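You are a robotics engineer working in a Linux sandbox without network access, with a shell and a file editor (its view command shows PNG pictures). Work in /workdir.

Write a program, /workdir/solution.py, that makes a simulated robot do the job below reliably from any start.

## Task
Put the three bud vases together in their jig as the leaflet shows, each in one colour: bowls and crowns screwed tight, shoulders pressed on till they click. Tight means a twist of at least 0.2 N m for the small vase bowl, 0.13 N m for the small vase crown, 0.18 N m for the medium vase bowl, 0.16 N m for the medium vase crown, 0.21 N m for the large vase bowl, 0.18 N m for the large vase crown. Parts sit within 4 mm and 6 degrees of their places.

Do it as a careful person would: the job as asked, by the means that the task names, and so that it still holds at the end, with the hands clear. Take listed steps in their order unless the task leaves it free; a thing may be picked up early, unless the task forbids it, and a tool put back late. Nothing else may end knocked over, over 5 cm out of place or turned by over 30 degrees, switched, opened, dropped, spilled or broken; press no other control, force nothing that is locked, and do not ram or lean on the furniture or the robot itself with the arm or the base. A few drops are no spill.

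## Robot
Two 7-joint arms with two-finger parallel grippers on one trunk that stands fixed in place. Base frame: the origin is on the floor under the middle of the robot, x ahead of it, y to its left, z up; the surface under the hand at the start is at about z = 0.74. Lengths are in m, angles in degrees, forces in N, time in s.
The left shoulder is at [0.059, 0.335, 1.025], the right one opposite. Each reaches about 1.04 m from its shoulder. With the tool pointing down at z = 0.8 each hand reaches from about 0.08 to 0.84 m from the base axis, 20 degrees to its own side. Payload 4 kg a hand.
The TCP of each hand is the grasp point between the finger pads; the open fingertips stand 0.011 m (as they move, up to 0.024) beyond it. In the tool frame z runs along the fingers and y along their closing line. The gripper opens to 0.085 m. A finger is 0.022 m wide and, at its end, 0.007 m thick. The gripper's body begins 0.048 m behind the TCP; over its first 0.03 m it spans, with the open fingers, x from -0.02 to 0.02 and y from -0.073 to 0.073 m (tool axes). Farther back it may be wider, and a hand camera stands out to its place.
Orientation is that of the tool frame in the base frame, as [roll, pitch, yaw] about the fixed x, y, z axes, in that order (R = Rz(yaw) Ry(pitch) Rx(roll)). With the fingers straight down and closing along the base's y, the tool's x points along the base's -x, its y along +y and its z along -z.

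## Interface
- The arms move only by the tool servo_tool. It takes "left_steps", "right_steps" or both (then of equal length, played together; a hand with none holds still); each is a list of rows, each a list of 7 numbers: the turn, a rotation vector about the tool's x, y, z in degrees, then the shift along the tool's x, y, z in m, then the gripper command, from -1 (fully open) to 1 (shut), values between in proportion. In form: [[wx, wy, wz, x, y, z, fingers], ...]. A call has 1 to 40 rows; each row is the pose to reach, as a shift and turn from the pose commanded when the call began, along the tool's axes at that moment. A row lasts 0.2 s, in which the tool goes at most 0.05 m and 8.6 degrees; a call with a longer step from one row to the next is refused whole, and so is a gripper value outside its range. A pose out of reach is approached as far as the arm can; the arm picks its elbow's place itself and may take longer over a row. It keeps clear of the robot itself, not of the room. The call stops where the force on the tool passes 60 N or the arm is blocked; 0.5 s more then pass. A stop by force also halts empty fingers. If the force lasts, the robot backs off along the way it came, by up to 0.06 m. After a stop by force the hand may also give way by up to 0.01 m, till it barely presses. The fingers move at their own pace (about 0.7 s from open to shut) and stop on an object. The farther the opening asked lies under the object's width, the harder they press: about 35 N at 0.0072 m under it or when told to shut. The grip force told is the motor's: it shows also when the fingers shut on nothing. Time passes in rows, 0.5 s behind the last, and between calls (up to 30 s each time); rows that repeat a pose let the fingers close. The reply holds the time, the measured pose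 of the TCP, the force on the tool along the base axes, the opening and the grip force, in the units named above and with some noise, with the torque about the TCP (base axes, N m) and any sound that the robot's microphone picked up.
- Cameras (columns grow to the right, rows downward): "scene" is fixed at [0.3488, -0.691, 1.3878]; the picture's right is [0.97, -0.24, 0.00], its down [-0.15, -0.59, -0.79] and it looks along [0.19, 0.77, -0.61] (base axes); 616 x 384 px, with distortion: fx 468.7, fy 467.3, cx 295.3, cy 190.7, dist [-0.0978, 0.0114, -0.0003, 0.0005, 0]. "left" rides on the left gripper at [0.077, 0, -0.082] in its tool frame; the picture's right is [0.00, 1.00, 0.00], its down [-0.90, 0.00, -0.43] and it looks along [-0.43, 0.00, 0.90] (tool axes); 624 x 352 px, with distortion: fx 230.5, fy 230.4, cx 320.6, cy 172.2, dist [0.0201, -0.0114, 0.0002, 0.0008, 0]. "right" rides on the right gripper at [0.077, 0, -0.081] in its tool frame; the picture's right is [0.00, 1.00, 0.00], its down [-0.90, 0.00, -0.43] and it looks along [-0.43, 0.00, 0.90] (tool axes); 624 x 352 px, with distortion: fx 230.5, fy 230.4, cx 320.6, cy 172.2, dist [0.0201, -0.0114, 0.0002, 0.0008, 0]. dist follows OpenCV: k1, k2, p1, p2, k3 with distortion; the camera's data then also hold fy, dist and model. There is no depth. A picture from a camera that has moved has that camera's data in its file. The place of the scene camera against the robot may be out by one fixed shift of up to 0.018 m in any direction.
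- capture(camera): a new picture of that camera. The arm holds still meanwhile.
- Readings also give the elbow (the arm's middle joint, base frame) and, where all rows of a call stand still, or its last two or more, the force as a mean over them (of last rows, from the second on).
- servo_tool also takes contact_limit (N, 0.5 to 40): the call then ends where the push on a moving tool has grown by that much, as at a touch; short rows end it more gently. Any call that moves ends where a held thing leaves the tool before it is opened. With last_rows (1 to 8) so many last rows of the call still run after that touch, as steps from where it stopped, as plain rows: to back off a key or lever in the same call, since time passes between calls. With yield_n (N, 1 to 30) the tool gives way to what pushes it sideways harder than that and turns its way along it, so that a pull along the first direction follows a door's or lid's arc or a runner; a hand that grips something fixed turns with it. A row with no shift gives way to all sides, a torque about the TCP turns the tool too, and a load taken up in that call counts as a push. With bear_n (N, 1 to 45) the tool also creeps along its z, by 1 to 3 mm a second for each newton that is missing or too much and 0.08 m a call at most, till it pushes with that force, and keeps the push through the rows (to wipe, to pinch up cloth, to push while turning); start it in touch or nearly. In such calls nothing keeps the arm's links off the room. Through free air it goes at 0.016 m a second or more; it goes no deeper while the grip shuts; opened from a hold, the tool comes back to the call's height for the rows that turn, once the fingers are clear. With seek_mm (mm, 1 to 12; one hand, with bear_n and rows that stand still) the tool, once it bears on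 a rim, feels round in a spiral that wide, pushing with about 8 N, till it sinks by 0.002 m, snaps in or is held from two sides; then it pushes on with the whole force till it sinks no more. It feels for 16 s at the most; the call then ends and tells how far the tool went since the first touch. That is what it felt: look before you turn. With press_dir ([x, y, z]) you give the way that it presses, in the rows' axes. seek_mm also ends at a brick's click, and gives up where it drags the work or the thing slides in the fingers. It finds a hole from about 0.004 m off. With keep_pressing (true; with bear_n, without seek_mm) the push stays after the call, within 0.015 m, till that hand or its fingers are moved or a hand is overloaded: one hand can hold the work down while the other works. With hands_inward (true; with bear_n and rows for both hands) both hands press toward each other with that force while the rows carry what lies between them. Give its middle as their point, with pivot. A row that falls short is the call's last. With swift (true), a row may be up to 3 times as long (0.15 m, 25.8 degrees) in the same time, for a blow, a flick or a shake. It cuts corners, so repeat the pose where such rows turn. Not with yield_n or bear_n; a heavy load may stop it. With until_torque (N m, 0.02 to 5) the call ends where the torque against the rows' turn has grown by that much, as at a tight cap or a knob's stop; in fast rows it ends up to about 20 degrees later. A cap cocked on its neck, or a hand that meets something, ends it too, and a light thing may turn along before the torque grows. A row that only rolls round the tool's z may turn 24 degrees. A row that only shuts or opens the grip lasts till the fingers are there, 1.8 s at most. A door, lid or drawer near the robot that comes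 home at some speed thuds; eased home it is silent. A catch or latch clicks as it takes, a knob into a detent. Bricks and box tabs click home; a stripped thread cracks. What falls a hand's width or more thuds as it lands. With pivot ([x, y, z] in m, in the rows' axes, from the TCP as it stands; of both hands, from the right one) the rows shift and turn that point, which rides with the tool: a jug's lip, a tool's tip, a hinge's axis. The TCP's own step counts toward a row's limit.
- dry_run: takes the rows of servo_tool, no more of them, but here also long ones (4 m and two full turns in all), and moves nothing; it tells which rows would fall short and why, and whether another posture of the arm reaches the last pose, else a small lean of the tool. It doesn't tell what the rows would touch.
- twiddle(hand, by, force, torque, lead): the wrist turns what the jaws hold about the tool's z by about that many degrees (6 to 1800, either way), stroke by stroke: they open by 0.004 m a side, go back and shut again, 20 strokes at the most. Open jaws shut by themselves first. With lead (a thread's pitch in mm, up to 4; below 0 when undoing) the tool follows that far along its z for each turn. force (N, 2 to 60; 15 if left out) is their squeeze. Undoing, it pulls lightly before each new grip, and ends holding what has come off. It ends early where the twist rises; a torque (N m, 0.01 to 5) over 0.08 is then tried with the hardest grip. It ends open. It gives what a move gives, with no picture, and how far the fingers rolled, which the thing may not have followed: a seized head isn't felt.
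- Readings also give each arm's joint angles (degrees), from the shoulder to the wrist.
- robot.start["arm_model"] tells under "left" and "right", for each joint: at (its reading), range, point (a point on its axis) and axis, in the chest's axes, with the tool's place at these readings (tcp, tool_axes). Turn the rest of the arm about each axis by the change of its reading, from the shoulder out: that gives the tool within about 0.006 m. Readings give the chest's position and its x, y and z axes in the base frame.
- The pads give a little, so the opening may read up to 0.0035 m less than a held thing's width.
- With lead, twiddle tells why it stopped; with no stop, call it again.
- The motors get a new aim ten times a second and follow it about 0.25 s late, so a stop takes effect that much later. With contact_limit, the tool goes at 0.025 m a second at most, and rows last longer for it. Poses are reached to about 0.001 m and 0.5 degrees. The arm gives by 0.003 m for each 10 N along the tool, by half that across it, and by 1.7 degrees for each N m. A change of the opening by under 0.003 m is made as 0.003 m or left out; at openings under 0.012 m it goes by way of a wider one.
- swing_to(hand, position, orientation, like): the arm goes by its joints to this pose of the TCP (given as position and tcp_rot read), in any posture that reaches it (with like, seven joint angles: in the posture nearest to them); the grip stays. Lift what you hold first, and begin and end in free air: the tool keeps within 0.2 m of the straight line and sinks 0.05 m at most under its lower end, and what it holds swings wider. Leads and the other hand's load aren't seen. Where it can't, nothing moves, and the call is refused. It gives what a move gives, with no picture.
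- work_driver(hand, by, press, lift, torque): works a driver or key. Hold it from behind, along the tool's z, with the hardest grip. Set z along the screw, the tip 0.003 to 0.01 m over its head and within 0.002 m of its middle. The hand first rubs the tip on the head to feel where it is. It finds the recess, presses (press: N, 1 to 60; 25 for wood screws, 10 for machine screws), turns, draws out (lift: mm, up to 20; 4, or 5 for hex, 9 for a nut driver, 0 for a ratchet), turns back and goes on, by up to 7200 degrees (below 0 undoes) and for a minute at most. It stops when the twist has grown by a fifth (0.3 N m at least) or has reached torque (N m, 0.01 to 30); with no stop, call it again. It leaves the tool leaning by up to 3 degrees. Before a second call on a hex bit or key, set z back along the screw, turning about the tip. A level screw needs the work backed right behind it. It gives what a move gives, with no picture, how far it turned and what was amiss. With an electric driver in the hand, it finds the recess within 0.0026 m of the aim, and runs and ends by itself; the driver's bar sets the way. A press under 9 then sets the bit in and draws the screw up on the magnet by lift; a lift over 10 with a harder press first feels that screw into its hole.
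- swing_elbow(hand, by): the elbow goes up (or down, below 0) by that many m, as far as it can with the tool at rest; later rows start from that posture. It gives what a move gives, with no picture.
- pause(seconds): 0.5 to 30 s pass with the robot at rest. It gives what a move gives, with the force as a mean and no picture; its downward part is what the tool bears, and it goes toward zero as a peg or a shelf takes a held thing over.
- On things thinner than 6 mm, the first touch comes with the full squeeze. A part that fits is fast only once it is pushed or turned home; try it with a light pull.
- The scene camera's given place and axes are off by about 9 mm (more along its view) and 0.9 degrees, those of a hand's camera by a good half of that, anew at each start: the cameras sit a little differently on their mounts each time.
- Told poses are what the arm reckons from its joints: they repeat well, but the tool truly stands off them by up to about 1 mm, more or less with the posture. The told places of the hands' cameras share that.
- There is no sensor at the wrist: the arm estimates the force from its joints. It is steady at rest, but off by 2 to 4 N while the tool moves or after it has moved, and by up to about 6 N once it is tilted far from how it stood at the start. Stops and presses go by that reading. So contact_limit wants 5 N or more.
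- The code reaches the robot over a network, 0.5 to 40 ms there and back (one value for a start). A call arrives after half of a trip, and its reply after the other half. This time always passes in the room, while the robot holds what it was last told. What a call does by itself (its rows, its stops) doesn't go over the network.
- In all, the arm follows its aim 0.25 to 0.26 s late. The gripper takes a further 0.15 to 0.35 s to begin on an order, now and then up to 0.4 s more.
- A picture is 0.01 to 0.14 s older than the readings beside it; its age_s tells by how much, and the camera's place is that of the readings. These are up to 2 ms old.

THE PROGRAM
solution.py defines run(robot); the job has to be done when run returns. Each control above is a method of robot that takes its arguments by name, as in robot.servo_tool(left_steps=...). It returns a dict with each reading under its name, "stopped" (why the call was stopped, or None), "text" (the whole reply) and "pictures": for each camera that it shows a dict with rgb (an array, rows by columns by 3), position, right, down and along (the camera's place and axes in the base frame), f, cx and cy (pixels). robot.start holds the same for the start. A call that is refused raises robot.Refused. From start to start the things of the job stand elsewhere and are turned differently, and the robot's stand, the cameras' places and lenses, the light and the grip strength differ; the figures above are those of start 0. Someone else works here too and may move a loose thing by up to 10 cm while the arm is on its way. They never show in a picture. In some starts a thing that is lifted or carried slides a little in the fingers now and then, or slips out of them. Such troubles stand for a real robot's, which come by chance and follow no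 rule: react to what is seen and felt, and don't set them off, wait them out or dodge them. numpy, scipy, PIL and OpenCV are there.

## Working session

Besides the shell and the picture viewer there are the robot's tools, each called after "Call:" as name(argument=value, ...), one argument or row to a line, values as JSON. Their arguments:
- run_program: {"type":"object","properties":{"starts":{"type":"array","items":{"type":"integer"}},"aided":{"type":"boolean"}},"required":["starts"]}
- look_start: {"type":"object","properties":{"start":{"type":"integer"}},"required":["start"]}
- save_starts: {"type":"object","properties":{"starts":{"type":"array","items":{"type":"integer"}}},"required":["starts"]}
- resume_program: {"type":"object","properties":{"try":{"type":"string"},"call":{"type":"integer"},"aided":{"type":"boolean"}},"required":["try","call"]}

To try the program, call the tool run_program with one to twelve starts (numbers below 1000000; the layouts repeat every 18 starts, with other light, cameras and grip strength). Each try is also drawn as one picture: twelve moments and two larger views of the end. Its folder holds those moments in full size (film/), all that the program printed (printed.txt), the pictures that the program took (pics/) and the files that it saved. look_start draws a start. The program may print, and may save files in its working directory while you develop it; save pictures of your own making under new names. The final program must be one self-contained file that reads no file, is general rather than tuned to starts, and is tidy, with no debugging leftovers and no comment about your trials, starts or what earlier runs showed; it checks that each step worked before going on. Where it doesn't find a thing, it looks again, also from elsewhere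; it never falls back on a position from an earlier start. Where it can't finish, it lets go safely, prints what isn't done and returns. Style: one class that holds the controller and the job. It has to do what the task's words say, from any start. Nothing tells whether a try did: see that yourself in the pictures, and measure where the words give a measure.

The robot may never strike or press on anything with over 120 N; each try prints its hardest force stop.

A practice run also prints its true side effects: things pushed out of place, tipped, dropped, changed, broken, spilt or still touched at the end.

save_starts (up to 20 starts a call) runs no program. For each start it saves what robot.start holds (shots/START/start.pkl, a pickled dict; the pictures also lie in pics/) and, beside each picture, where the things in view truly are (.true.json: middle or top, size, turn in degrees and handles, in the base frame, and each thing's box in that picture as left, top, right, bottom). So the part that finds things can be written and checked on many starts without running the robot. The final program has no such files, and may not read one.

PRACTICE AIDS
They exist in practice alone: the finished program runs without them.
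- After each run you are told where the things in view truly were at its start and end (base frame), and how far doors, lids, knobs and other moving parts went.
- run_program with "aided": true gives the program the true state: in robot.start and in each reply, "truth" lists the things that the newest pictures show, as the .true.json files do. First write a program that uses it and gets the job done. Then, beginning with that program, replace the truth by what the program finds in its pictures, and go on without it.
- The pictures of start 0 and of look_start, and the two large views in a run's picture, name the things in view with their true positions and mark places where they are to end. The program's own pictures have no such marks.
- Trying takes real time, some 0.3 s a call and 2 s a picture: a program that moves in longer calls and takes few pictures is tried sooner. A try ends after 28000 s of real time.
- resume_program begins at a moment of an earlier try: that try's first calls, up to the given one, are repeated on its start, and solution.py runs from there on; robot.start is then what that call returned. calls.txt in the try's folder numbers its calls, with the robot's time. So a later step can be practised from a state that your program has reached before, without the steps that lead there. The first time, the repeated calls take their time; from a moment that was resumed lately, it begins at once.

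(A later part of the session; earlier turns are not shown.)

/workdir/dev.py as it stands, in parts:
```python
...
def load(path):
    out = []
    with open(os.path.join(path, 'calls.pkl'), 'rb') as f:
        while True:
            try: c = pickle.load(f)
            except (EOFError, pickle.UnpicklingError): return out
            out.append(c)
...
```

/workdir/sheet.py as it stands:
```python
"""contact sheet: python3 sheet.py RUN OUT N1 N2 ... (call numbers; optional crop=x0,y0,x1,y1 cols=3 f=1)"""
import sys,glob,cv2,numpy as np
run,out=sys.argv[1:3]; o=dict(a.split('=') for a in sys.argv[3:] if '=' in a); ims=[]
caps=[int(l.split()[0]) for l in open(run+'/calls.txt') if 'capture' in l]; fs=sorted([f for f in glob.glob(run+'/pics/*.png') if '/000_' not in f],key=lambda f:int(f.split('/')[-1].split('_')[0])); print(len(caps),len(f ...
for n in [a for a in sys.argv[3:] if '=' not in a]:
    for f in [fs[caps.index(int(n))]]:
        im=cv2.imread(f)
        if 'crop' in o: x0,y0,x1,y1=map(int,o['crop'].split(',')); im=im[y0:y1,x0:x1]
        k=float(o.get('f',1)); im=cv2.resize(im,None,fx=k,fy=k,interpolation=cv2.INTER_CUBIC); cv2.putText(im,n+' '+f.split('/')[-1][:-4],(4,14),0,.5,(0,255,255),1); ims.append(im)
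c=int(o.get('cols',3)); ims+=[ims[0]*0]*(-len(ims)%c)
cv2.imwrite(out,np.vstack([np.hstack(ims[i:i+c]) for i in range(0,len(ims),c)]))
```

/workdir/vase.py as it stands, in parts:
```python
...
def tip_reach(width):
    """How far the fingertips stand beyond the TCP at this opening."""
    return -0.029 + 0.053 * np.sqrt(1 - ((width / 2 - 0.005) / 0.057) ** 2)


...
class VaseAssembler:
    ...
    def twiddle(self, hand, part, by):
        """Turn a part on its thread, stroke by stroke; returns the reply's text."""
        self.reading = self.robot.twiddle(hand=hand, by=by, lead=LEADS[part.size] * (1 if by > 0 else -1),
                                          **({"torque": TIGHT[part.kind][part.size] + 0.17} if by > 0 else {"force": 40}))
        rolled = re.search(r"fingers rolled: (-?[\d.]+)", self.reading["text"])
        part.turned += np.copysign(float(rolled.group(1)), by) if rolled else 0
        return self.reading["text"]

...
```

View /workdir/v/s.png

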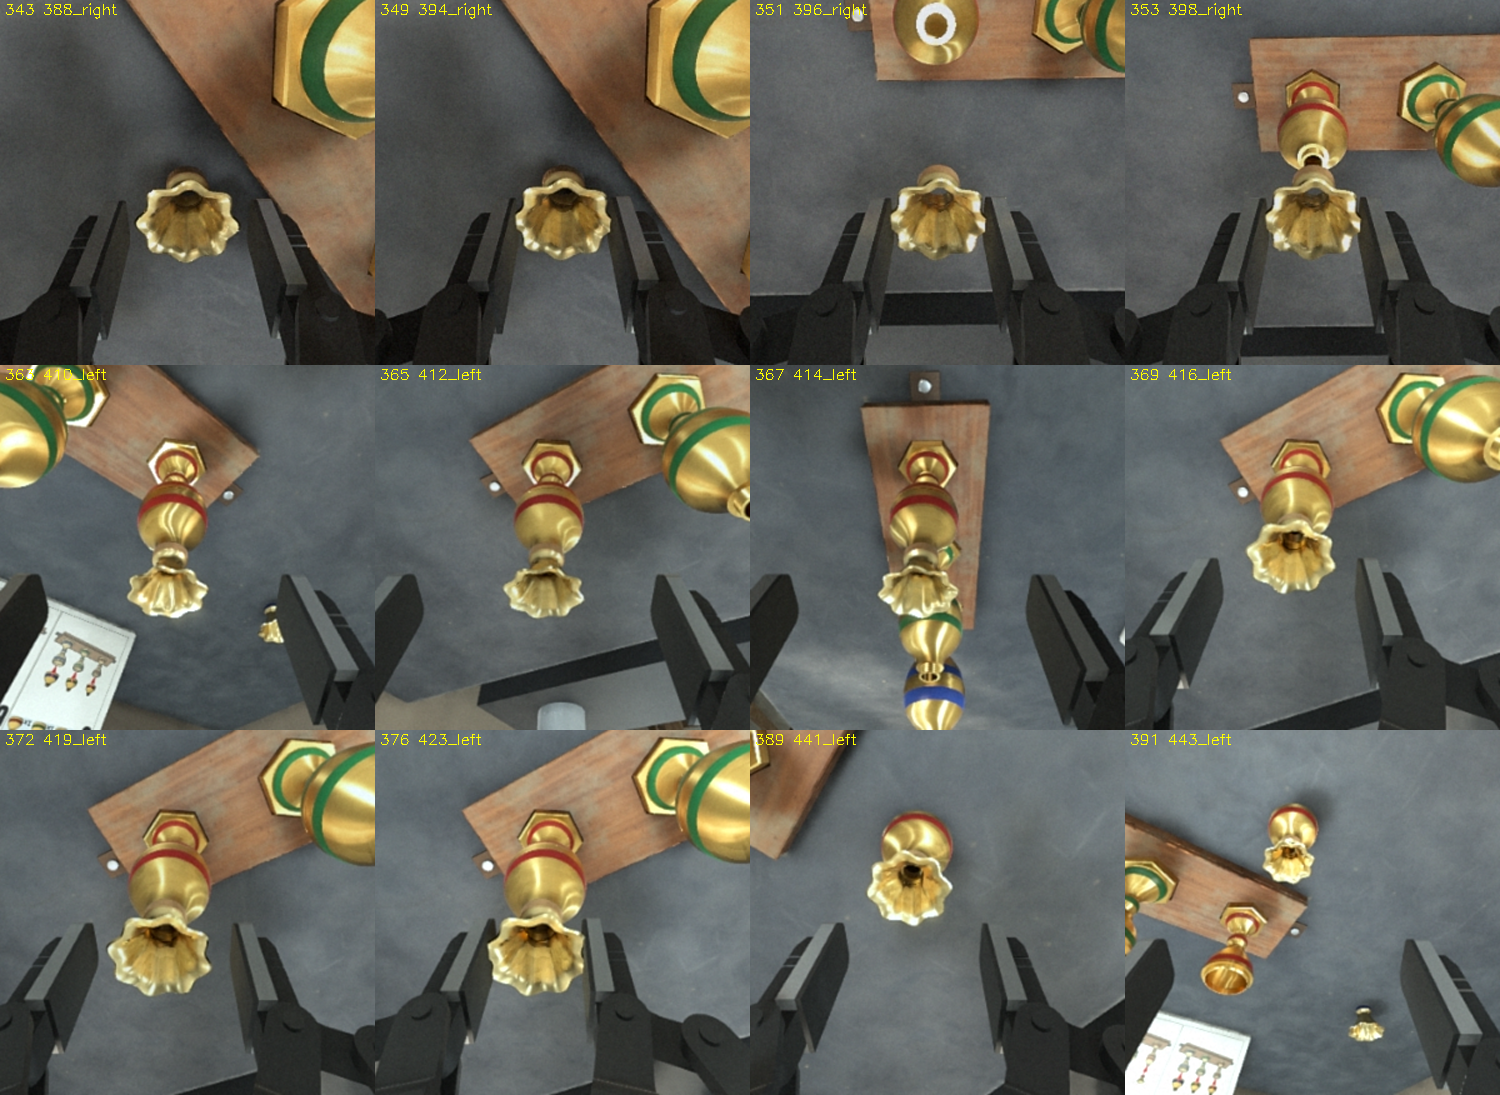

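```bash
cd /workdir; cp solution.py v/solution_019.py; cat > solution.py <<'E'
def run(robot):
    print(robot.start["text"])
    for cam in ("scene", "right"):
        r = robot.capture(camera=cam)
        for t in r.get("truth", []):
            if "small" in t["name"]: print(cam, t)
E
sed -n 255,290p runs/019_start4/calls.txt | tr '\n' ';'
```

```text
255 710.3 s servo_tool;256 711.2 s servo_tool;257 712.1 s servo_tool;258 713.7 s servo_tool;259 713.7 s capture;260 721.1 s servo_tool;261 722.0 s servo_tool;262 722.1 s capture;263 723.8 s servo_tool;264 723.9 s capture;265 725.1 s servo_tool;266 726.0 s servo_tool;267 726.9 s servo_tool;268 727.8 s servo_tool;269 729.9 s servo_tool;270 731.4 s servo_tool;271 732.9 s servo_tool;272 733.9 s servo_tool;273 734.8 s servo_tool;274 735.7 s servo_tool;275 737.6 s servo_tool;276 739.8 s servo_tool;277 742.0 s servo_tool;278 743.5 s servo_tool;279 744.4 s servo_tool;280 745.6 s servo_tool;281 746.9 s servo_tool;282 753.0 s servo_tool;283 755.2 s swing_to;284 758.8 s servo_tool;285 758.8 s capture;286 760.0 s servo_tool;287 763.9 s servo_tool;288 763.9 s capture;289 765.1 s servo_tool;290 766.0 s servo_tool;
```

Call:
resume_program(
  try="019_start4",
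  call=358,
  aided=true,
)

```text
start 4: the program ran to its end; ended at 912 s after 2 calls; force stops 0; side effects: none; picture: runs/020_start4/film.png
truly, at the start (base frame, m): small vase foot middle [0.665, 0.146, 0.768], turned -1.0 degrees; small vase stem middle [0.666, -0.005, 0.75], turned -134.0 degrees; medium vase foot middle [0.45, 0.249, 0.771], turned -85.0 degrees; medium vase stem middle [0.48, 0.326, 0.751], turned 110.0 degrees; large vase foot middle [0.579, 0.223, 0.774], turned -164.0 degrees; large vase stem middle [0.78, -0.013, 0.753], turned 67.0 degrees; small vase bowl middle [0.718, -0.335, 0.757], turned 172.0 degrees; small vase shoulder middle [0.655, -0.414, 0.759], turned 114.0 degrees; small vase crown middle [0.483, -0.039, 0.754], turned 141.0 degrees; medium vase bowl middle [0.398, -0.026, 0.759], turned -142.0 degrees; medium vase shoulder middle [0.454, 0.14, 0.762], turned 22.0 degrees; medium vase crown middle [0.886, -0.333, 0.755], turned -172.0 degrees; large vase bowl middle [0.637, -0.263, 0.761], turned 10.0 degrees; large vase shoulder middle [0.434, -0.196, 0.764], turned 42.0 degrees; large vase crown middle [0.66, 0.315, 0.757], turned -173.0 degrees
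truly, at the end (base frame, m): small vase foot middle [0.564, 0.078, 0.78], turned 29.0 degrees; small vase stem middle [0.566, 0.077, 0.792], turned -106.0 degrees; medium vase foot middle [0.562, -0.021, 0.781], turned -91.0 degrees; medium vase stem middle [0.562, -0.021, 0.794], turned 110.0 degrees; large vase foot middle [0.562, -0.12, 0.784], turned -150.0 degrees; large vase stem middle [0.562, -0.12, 0.799], turned 100.0 degrees; small vase bowl middle [0.568, 0.075, 0.818], turned 115.0 degrees; small vase shoulder middle [0.572, 0.072, 0.851], turned 117.0 degrees; small vase crown middle [0.574, 0.07, 0.878], turned -41.0 degrees; medium vase bowl middle [0.562, -0.021, 0.824], turned 54.0 degrees; medium vase shoulder middle [0.562, -0.021, 0.861], turned -1.0 degrees; medium vase crown middle [0.886, -0.333, 0.755], turned -172.0 degrees; large vase bowl middle [0.562, -0.12, 0.833], turned 4.0 degrees; large vase shoulder middle [0.562, -0.12, 0.875], turned -3.0 degrees; large vase crown middle [0.66, 0.315, 0.757], turned -173.0 degrees; leaflet middle [0.921, -0.007, 0.873], turned -89.0 degrees
time_s: 911.6
left_position: [0.4207, 0.3389, 1.0416]
left_tcp_rot: [-179.8, 0.0, -0.2]
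left_force: [-0.9, 0.8, 0.2]
left_mean force: [-0.83, 0.69, 0.11]
left_torque: [-0.08, -0.13, 0.05]
left_gripper_width: 0.0122
left_grasp_force: 0.1
left_joint angles: [4.5, 8.0, 6.9, 98.7, -0.8, 73.3, 2.7]
left_elbow: [0.1201, 0.3311, 1.4409]
right_position: [0.5632, 0.0808, 0.9174]
right_tcp_rot: [179.8, 0.0, 50.2]
right_force: [0.2, 0.0, 1.1]
right_mean force: [-0.25, 0.4, 1.91]
right_torque: [0.26, 0.02, 0.03]
right_gripper_width: 0.0
right_grasp_force: 27.5
right_joint angles: [35.9, 54.1, -9.8, 44.7, 8.2, 81.6, 7.4]
right_elbow: [0.339, -0.1352, 1.2718]
chest position: [-0.0, 0.0, 1.0245]
chest axes: [[1.0, 0.0, 0.0], [0.0, 1.0, 0.0], [0.0, 0.0, 1.0]]
heard: pop
fingers rolled: 390.0
strokes: 3
stopped: the grip shut on nothing
scene {'name': 'small vase foot', 'centre': [0.564, 0.078, 0.78], 'size': [0.043, 0.049, 0.055], 'yaw': 29.0, 'tilt': 7, 'foot_top_z': [0.749, 0.811]}
scene {'name': 'small vase stem', 'centre': [0.566, 0.077, 0.792], 'size': [0.02, 0.02, 0.019], 'yaw': -106.0, 'tilt': 7, 'foot_top_z': [0.78, 0.803]}
scene {'name': 'small vase bowl', 'centre': [0.568, 0.075, 0.818], 'size': [0.044, 0.044, 0.034], 'yaw': 115.0, 'tilt': 7, 'foot_top_z': [0.798, 0.838]}
scene {'name': 'small vase shoulder', 'centre': [0.572, 0.072, 0.851], 'size': [0.045, 0.045, 0.039], 'yaw': 117.0, 'tilt': 7, 'foot_top_z': [0.828, 0.873]}
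scene {'name': 'small vase crown', 'centre': [0.574, 0.07, 0.878], 'size': [0.037, 0.037, 0.027], 'yaw': -41.0, 'tilt': 7, 'foot_top_z': [0.862, 0.894]}
right {'name': 'small vase foot', 'centre': [0.564, 0.078, 0.78], 'size': [0.043, 0.049, 0.055], 'yaw': 29.0, 'tilt': 7, 'foot_top_z': [0.749, 0.811]}
right {'name': 'small vase stem', 'centre': [0.566, 0.077, 0.792], 'size': [0.02, 0.02, 0.019], 'yaw': -106.0, 'tilt': 7, 'foot_top_z': [0.78, 0.803]}
right {'name': 'small vase bowl', 'centre': [0.568, 0.075, 0.818], 'size': [0.044, 0.044, 0.034], 'yaw': 115.0, 'tilt': 7, 'foot_top_z': [0.798, 0.838]}
right {'name': 'small vase shoulder', 'centre': [0.572, 0.072, 0.851], 'size': [0.045, 0.045, 0.039], 'yaw': 117.0, 'tilt': 7, 'foot_top_z': [0.828, 0.873]}
right {'name': 'small vase crown', 'centre': [0.574, 0.07, 0.878], 'size': [0.037, 0.037, 0.027], 'yaw': -41.0, 'tilt': 7, 'foot_top_z': [0.862, 0.894]}
```

```bash
cd /workdir; cat > solution.py <<'E'
import numpy as np
def show(robot, r):
    print([l for l in r["text"].split("\n") if not l.startswith(("left", "chest", "right_elbow"))])
    r = robot.capture(camera="right")
    print("   ", [(t["name"][11:], t["centre"], t["yaw"], t.get("tilt")) for t in r.get("truth", []) if "small" in t["name"]])
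def run(robot):
    show(robot, robot.start)
    for i in range(5):
        show(robot, robot.twiddle(hand="right", by=130, lead=0.8, torque=0.3))
E
```

```text
(no output)
```

Call:
resume_program(
  try="019_start4",
  call=357,
  aided=true,
)

```text
start 4: the program ran to its end; ended at 926 s after 11 calls; force stops 0; side effects: none; picture: runs/021_start4/film.png
truly, at the start (base frame, m): small vase foot middle [0.665, 0.146, 0.768], turned -1.0 degrees; small vase stem middle [0.666, -0.005, 0.75], turned -134.0 degrees; medium vase foot middle [0.45, 0.249, 0.771], turned -85.0 degrees; medium vase stem middle [0.48, 0.326, 0.751], turned 110.0 degrees; large vase foot middle [0.579, 0.223, 0.774], turned -164.0 degrees; large vase stem middle [0.78, -0.013, 0.753], turned 67.0 degrees; small vase bowl middle [0.718, -0.335, 0.757], turned 172.0 degrees; small vase shoulder middle [0.655, -0.414, 0.759], turned 114.0 degrees; small vase crown middle [0.483, -0.039, 0.754], turned 141.0 degrees; medium vase bowl middle [0.398, -0.026, 0.759], turned -142.0 degrees; medium vase shoulder middle [0.454, 0.14, 0.762], turned 22.0 degrees; medium vase crown middle [0.886, -0.333, 0.755], turned -172.0 degrees; large vase bowl middle [0.637, -0.263, 0.761], turned 10.0 degrees; large vase shoulder middle [0.434, -0.196, 0.764], turned 42.0 degrees; large vase crown middle [0.66, 0.315, 0.757], turned -173.0 degrees
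truly, at the end (base frame, m): small vase foot middle [0.562, 0.08, 0.778], turned 28.0 degrees; small vase stem middle [0.562, 0.08, 0.789], turned -107.0 degrees; medium vase foot middle [0.562, -0.021, 0.781], turned -91.0 degrees; medium vase stem middle [0.562, -0.021, 0.794], turned 110.0 degrees; large vase foot middle [0.562, -0.12, 0.784], turned -150.0 degrees; large vase stem middle [0.562, -0.12, 0.799], turned 100.0 degrees; small vase bowl middle [0.562, 0.08, 0.816], turned 114.0 degrees; small vase shoulder middle [0.562, 0.08, 0.848], turned 120.0 degrees; small vase crown middle [0.562, 0.08, 0.875], turned -43.0 degrees; medium vase bowl middle [0.562, -0.021, 0.824], turned 54.0 degrees; medium vase shoulder middle [0.562, -0.021, 0.861], turned -1.0 degrees; medium vase crown middle [0.886, -0.333, 0.755], turned -172.0 degrees; large vase bowl middle [0.562, -0.12, 0.833], turned 4.0 degrees; large vase shoulder middle [0.562, -0.12, 0.875], turned -3.0 degrees; large vase crown middle [0.66, 0.315, 0.757], turned -173.0 degrees; leaflet middle [0.921, -0.007, 0.873], turned -89.0 degrees
, 0.876], -144.0, 0)]
['time_s: 904.1', 'right_position: [0.5622, 0.0804, 0.9095]', 'right_tcp_rot: [-179.5, 0.0, -120.2]', 'right_force: [-1.7, -0.4, 0.8]', 'right_mean force: [-1.6, -0.46, 0.73]', 'right_torque: [0.21, -0.26, -0.08]', 'right_gripper_width: 0.0541', 'right_grasp_force: 0.0', 'right_joint angles: [47.6, 54.2, 23.2, 47.4, -18.4, 80.9, -150.7]', 'fingers rolled: 130.0', 'strokes: 2']
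    [('foot', [0.562, 0.08, 0.778], 27.0, 0), ('stem', [0.562, 0.08, 0.789], -108.0, 0), ('bowl', [0.562, 0.08, 0.816], 113.0, 0), ('shoulder', [0.562, 0.08, 0.848], 119.0, 0), ('crown', [0.562, 0.08, 0.876], 86.0, 0)]
['time_s: 921.1', 'right_position: [0.562, 0.0806, 0.9097]', 'right_tcp_rot: [-179.7, 0.0, -130.1]', 'right_force: [0.6, -0.3, 0.1]', 'right_mean force: [0.54, -0.38, 0.21]', 'right_torque: [0.15, -0.04, 0.01]', 'right_gripper_width: 0.0538', 'right_grasp_force: 0.1', 'right_joint angles: [48.1, 54.5, 25.1, 47.1, -20.1, 81.6, -159.9]', 'fingers rolled: 130.0', 'strokes: 2']
    [('foot', [0.562, 0.08, 0.778], 27.0, 0), ('stem', [0.562, 0.08, 0.789], -108.0, 0), ('bowl', [0.562, 0.08, 0.816], 113.0, 0), ('shoulder', [0.562, 0.08, 0.848], 119.0, 0), ('crown', [0.562, 0.08, 0.875], -44.0, 0)]
['time_s: 924.1', 'right_position: [0.5611, 0.0817, 0.9144]', 'right_tcp_rot: [-179.6, 0.0, -130.1]', 'right_force: [1.6, -0.3, 0.7]', 'right_mean force: [1.25, 0.52, 2.52]', 'right_torque: [0.18, 0.15, -0.04]', 'right_gripper_width: 0.0', 'right_grasp_force: 27.6', 'right_joint angles: [48.2, 54.2, 25.2, 46.8, -20.1, 82.1, -160.1]', 'fingers rolled: 0.0', 'strokes: 0', 'stopped: the jaws are shut, and hold nothing']
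    [('foot', [0.562, 0.08, 0.778], 28.0, 0), ('stem', [0.562, 0.08, 0.789], -107.0, 0), ('bowl', [0.562, 0.08, 0.816], 114.0, 0), ('shoulder', [0.562, 0.08, 0.848], 120.0, 0), ('crown', [0.562, 0.08, 0.875], -43.0, 0)]
['time_s: 926.2', 'right_position: [0.5611, 0.0817, 0.9145]', 'right_tcp_rot: [-179.6, 0.0, -130.1]', 'right_force: [1.6, -0.2, 0.7]', 'right_mean force: [1.5, -0.18, 0.72]', 'right_torque: [0.16, 0.16, -0.04]', 'right_gripper_width: 0.0', 'right_grasp_force: 27.0', 'right_joint angles: [48.2, 54.2, 25.2, 46.8, -20.1, 82.1, -160.1]', 'fingers rolled: 0.0', 'strokes: 0', 'stopped: the jaws are shut, and hold nothing']
    [('foot', [0.562, 0.08, 0.778], 28.0, 0), ('stem', [0.562, 0.08, 0.789], -107.0, 0), ('bowl', [0.562, 0.08, 0.816], 114.0, 0), ('shoulder', [0.562, 0.08, 0.848], 120.0, 0), ('crown', [0.562, 0.08, 0.875], -43.0, 0)]
```

```bash
cd /workdir; head -6 runs/021_start4/printed.txt; python3 - <<'E'
import json,glob
from vase import *
for n in ('388','394','396','398'):
    j=json.load(open(glob.glob(f'runs/019_start4/pics/{n}_*.json')[0])); R=np.array([j['right'],j['down'],j['along']]); print(n,j['position'])
print(tip_reach(.036),tip_reach(.044),tip_reach(0))
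E
grep -h "twiddle\|bear_n': 5" runs/018_start1[26]/log.txt | cut -c1-260 | tail -14
```

```text
['time_s: 864.7', 'right_position: [0.5628, 0.0808, 0.9098]', 'right_tcp_rot: [-179.9, 0.1, -99.8]', 'right_force: [-0.1, -0.5, 5.5]', 'right_torque: [0.03, 0.08, 0.01]', 'right_gripper_width: 0.0365', 'right_grasp_force: 34.1', 'right_joint angles: [45.8, 54.0, 18.9, 46.9, -15.3, 80.8, -131.7]', "right joints allow a turn about the tool's z of: [50.0, -330.0]"]
    [('foot', [0.562, 0.08, 0.778], 27.0, 0), ('stem', [0.562, 0.08, 0.789], -107.0, 0), ('bowl', [0.562, 0.08, 0.816], 114.0, 0), ('shoulder', [0.562, 0.081, 0.848], 120.0, 0), ('crown', [0.562, 0.081, 0.877], -14.0, 0)]
['time_s: 880.9', 'right_position: [0.5623, 0.0807, 0.9092]', 'right_tcp_rot: [-179.7, 0.0, -110.0]', 'right_force: [0.2, -0.1, -0.2]', 'right_mean force: [0.31, 0.03, -0.51]', 'right_torque: [0.22, -0.01, -0.06]', 'right_gripper_width: 0.0541', 'right_grasp_force: 0.1', 'right_joint angles: [46.7, 54.1, 21.0, 47.2, -16.9, 80.8, -141.2]', 'fingers rolled: 130.0', 'strokes: 2']
    [('foot', [0.562, 0.08, 0.778], 27.0, 0), ('stem', [0.562, 0.08, 0.789], -108.0, 0), ('bowl', [0.562, 0.08, 0.816], 113.0, 0), ('shoulder', [0.562, 0.08, 0.848], 119.0, 0), ('crown', [0.562, 0.08, 0.876], -144.0, 0)]
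['time_s: 904.1', 'right_position: [0.5622, 0.0804, 0.9095]', 'right_tcp_rot: [-179.5, 0.0, -120.2]', 'right_force: [-1.7, -0.4, 0.8]', 'right_mean force: [-1.6, -0.46, 0.73]', 'right_torque: [0.21, -0.26, -0.08]', 'right_gripper_width: 0.0541', 'right_grasp_force: 0.0', 'right_joint angles: [47.6, 54.2, 23.2, 47.4, -18.4, 80.9, -150.7]', 'fingers rolled: 130.0', 'strokes: 2']
    [('foot', [0.562, 0.08, 0.778], 27.0, 0), ('stem', [0.562, 0.08, 0.789], -108.0, 0), ('bowl', [0.562, 0.08, 0.816], 113.0, 0), ('shoulder', [0.562, 0.08, 0.848], 119.0, 0), ('crown', [0.562, 0.08, 0.876], 86.0, 0)]
388 [0.5277, 0.0247, 0.8668]
394 [0.5277, 0.0246, 0.8688]
396 [0.5748, 0.0803, 1.011]
398 [0.6388, 0.08, 1.0129]
0.022603168915937905 0.021587925400910767 0.023795697335344184
 429.5 #190    twiddle 1260 ['fingers rolled: 270.0', 'strokes: 4', 'stopped: the twist at the wrist rose to the torque asked for']
 454.2 #210    servo {'bear_n': 5} gap -0.7 F [-0.6, -1.3, 4.2] []
 513.7 #211    twiddle 1260 ['fingers rolled: 770.0', 'strokes: 5']
 550.9 #212    twiddle 1260 ['fingers rolled: 200.0', 'strokes: 4', 'stopped: the twist at the wrist rose to the torque asked for']
 596.4 #243    servo {'bear_n': 5} gap -0.4 F [-0.7, -1.6, 3.2] []
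 656.4 #244    twiddle 1260 ['fingers rolled: 790.0', 'strokes: 5']
 692.9 #245    twiddle 1260 ['fingers rolled: 193.0', 'strokes: 4', 'stopped: the twist at the wrist rose to the torque asked for']
 921.2 #397    servo {'bear_n': 5} gap -0.3 F [0.2, 0.1, 5.7] []
 978.4 #398    twiddle 900 ['fingers rolled: 622.0', 'strokes: 6', 'stopped: the twist at the wrist rose to the torque asked for']
1012.0 #417    servo {'bear_n': 5} gap -0.2 F [-0.2, -1.1, 3.7] []
1078.7 #418    twiddle 900 ['fingers rolled: 610.0', 'strokes: 6', 'stopped: the twist at the wrist rose to the torque asked for']
1155.8 #456    servo {'bear_n': 5} gap -0.5 F [-1.1, -0.1, 3.9] []
1224.4 #457    twiddle 900 ['fingers rolled: 629.0', 'strokes: 6', 'stopped: the twist at the wrist rose to the torque asked for']
1246.6 #467 END real 2075s cpu 31s elbow-wall 0.164 {'servo_tool': (341, 952), 'swing_to': (7, 20), 'capture': (110, 132), 'twiddle': (9, 931)}
```

```bash
cd /workdir; cp v/solution_019.py solution.py
cat src/d_see.py | sed -n 1,60p; cat t_plan.py; cat ed.py
```

```text
    # ------------------------------------------------------------------ seeing parts

    @staticmethod
    def make_part(kind, size):
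        """A part as a pile of rings about its z axis, from its underside up."""
        outline = np.array(OUTLINES[kind][size]) * MM
        band = outline[BANDS[kind], 0]
        rings = [circle(36) * radius + [0, 0, height] for height, radius in [outline[0], *outline, outline[-1]]]
        if kind == "foot":
            hexagon = circle(36) * HEX_FLATS[size] / 2 / np.cos(np.radians((np.arange(36)[:, None] * 10 + 30) % 60 - 30))
            rings = [hexagon + [0, 0, MM], hexagon + [0, 0, outline[0, 0]]] + rings
        rings = np.array(rings)
        levels = (rings[1:, 0, 2] + rings[:-1, 0, 2]) / 2
        skin = np.concatenate([np.linspace(a, b, 2 + int(np.linalg.norm(b - a, axis=1).max() / 0.003))
                               for a, b in zip(rings, rings[1:])]).reshape(-1, 3)
        return SimpleNamespace(kind=kind, size=size, name=f"{SIZES[size]} vase {kind}", rings=rings, levels=levels,
                               banded=(levels > band[0]) & (levels < band[1]), skin=skin,
                               height=rings[-1, 0, 2], radius=np.linalg.norm(skin[:, :2], axis=1).max(),
                               pose=None, held=None, width=None, tried=[], offers=0, turned=0, clicked=False,
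                               joined=False)

    def draw(self, view, placed, box, fine=4):
        """How parts, given as (part, pose), would look within a box of pixels: body and band, from 0 to 1."""
        left, top, right, bottom = box
        canvas = np.zeros(((bottom - top) * fine, (right - left) * fine, 2), np.uint8)
        slices = []
        for part, pose in placed:
            pixels = (self.project(view, apply(pose, part.rings)) - [left - 0.5, top - 0.5]) * fine - 0.5
            pixels = np.int32(np.clip(pixels, -1e4, 1e4) * 8)
            eye = apply(np.linalg.inv(pose), view.camera[:3, 3])[2]
            slices += [(abs(level - eye), pixels[i:i + 2].reshape(-1, 2), 255 * int(part.banded[i]))
                       for i, level in enumerate(part.levels)]
        for _, points, band in sorted(slices, key=lambda entry: -entry[0]):
            cv2.fillConvexPoly(canvas, cv2.convexHull(points), (255, band), shift=3)
        return np.float32(cv2.resize(canvas, (right - left, bottom - top), interpolation=cv2.INTER_AREA)) / 255

    def cover(self, view, points, grow=0):
        """The pixels within the outline of a convex thing."""
        mask = np.zeros(view.rgb.shape[:2], np.uint8)
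        points = points[(points - view.camera[:3, 3]) @ view.camera[:3, 2] > 0.02]
        if len(points):
            cv2.fillConvexPoly(mask, cv2.convexHull(np.int32(self.project(view, points).round())), 1)
        return cv2.dilate(mask, disc(grow)) > 0

    def dots(self, view):
        """The pixels of the coloured dots in the pockets that are still empty."""
        mask = np.zeros(view.rgb.shape[:2], bool)
        for foot in self.parts[:3]:
            if not self.on_seat(foot):
                mask |= self.cover(view, apply(self.jig[view.hand], self.dot(foot.size) + circle(12) * 0.015))
        return mask

    def segment(self, view):
        """Mark how much of each pixel shows a part, how much a red, green or blue band, and what is bare table."""
        r, g, b = np.moveaxis(cv2.GaussianBlur(view.rgb, (0, 0), 0.8) / view.grey, 2, 0)
        light, chroma = (r + g + b) / 3, np.ptp([r, g, b], axis=0)
        bright = min(1.55, 185 / view.grey)
        pale = cv2.morphologyEx(np.uint8((light > bright) & (chroma < 0.2 * light)), cv2.MORPH_CLOSE, disc(2))
        _, patches, stats, _ = cv2.connectedComponentsWithStats(cv2.morphologyEx(pale, cv2.MORPH_OPEN, disc(3)))
"""offline: plan every part of every layout from truth (arm states are simulated)"""
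from vase import *
import pickle,glob,json,time,sys
np.set_printoptions(precision=3,suppress=True,linewidth=170)
LEAF={2:-.072,12:.077,17:0,11:.02}
def setup(k):
    st=pickle.load(open(f'shots/{k}/start.pkl','rb')); A=VaseAssembler(SimpleNamespace(start=st,Refused=KeyError)); A.find_jig(); t={}
    for f in glob.glob(f'shots/{k}/**/*.true.json',recursive=True):
        d=json.load(open(f))
        for e in (d if isinstance(d,list) else d['things']): t[e['name']]=e
    for p in A.parts: p.pose=frame([*t[p.name]['centre'][:2],TABLE],[0,0,t[p.name]['yaw']])
    j=A.jig['left'][:3,3]; A.wall=j[1]+.596; x,y=np.indices(MAP_SHAPE)*CELL+MAP_CORNER[:,None,None]
    B=((x>j[0]+.25)&(abs(y-j[1]-LEAF.get(int(k),0))<.22))|(x>j[0]+.47)|((abs(y-j[1])>.585)&(x>j[0])); A.backdrop=np.minimum(B.cumsum(0)*CELL*2,.29); A.backdrop[x>j[0]+.47]=.6
    A.ground=~B&(x>j[0]-.3)&(abs(y-j[1])<.6); A.reading=dict(A.reading)
    for h in SIDE: rest(A,h)
    return A
def real(k):
    S=pickle.load(open(f'v/state_{k}.pkl','rb')); A=VaseAssembler(SimpleNamespace(start=S.pop('start'),Refused=KeyError)); A.__dict__.update(S); A.reading=dict(A.reading)
    A.backdrop=np.minimum((A.backdrop>0).cumsum(0)*CELL*LEAFLET_SLOPE,LEAFLET_TOP); A.backdrop[np.flatnonzero(A.ground.any(1))[-1]:]=.6
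    for h in SIDE: rest(A,h)
    return A
def rest(A,h):
    R=A.rest_pose(h); b=A.bearing(h,R[:3,3]); q=np.array([-b*SIDE[h],10,0,100,0,70,b*SIDE[h]])
    for _ in range(15):
        T,p,a=A.linkage(h,q); J=np.r_[np.cross(a,T[:3,3]-p).T,a.T]; q=q+np.degrees(np.linalg.pinv(J)@np.r_[R[:3,3]-T[:3,3],np.radians(turn_of(R@np.linalg.inv(T)))])*.6
    A.reading.update({h+'_joint angles':q,h+'_position':R[:3,3],h+'_tcp_rot':Rotation.from_matrix(R[:3,:3]).as_euler('xyz',degrees=True)})
if __name__=='__main__':
  for k in sys.argv[1:] or range(18):
    A=real(k[1:]) if str(k)[0]=='r' else setup(k); out=[]; t=time.time()
    for p in A.parts:
        s=''
        for n in range(4):
            plan=A.plan_joining(p)
            if plan: s+=plan.hand[0].upper()+'%d'%plan.yaw; break
            plan=A.plan_moving(p,A.joiners(p))
            if not plan: s+='FAIL'+str(p.pose[:2,3]-A.jig['left'][:2,3]); break
            s+='%s%d>'%(plan.hand[0],plan.pitch); p.pose=A.at_rest(p,plan.goal@plan.held)
        p.pose=A.seat(p); p.joined=True; out.append(s)
    print(k,A.jig['left'][:2,3],'%.0fs'%(time.time()-t),' '.join(out),flush=True)
def sub(f,a,b,n=1):
    f='src/'+f if '/' not in f and f[1]=='_' and f[0]!='t' else f
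    s=open(f).read(); assert s.count(a)==n,(f,a,s.count(a)); open(f,'w').write(s.replace(a,b))
```

```bash
cd /workdir; awk '$2>600 && $2<680' runs/019_start2/calls.txt | grep -n "capture" | tr '\n' ' '; awk '$2>560 && $2<700' runs/019_start2/calls.txt | grep twiddle
```

```text
2:250 604.2 s capture 4:252 608.6 s capture 6:254 613.2 s capture 9:257 624.8 s capture 12:260 630.0 s capture 18:266 635.8 s capture 23:271 647.4 s capture 25:273 651.8 s capture 27:275 656.2 s capture 30:278 666.4 s capture 32:280 670.8 s capture 34:282 675.4 s capture 227 562.0 s twiddle
```

```bash
cd /workdir; python3 sheet.py runs/019_start2 v/s.png 250 252 254 257 260 266 cols=3 f=0.8
```

```text
316 316
```

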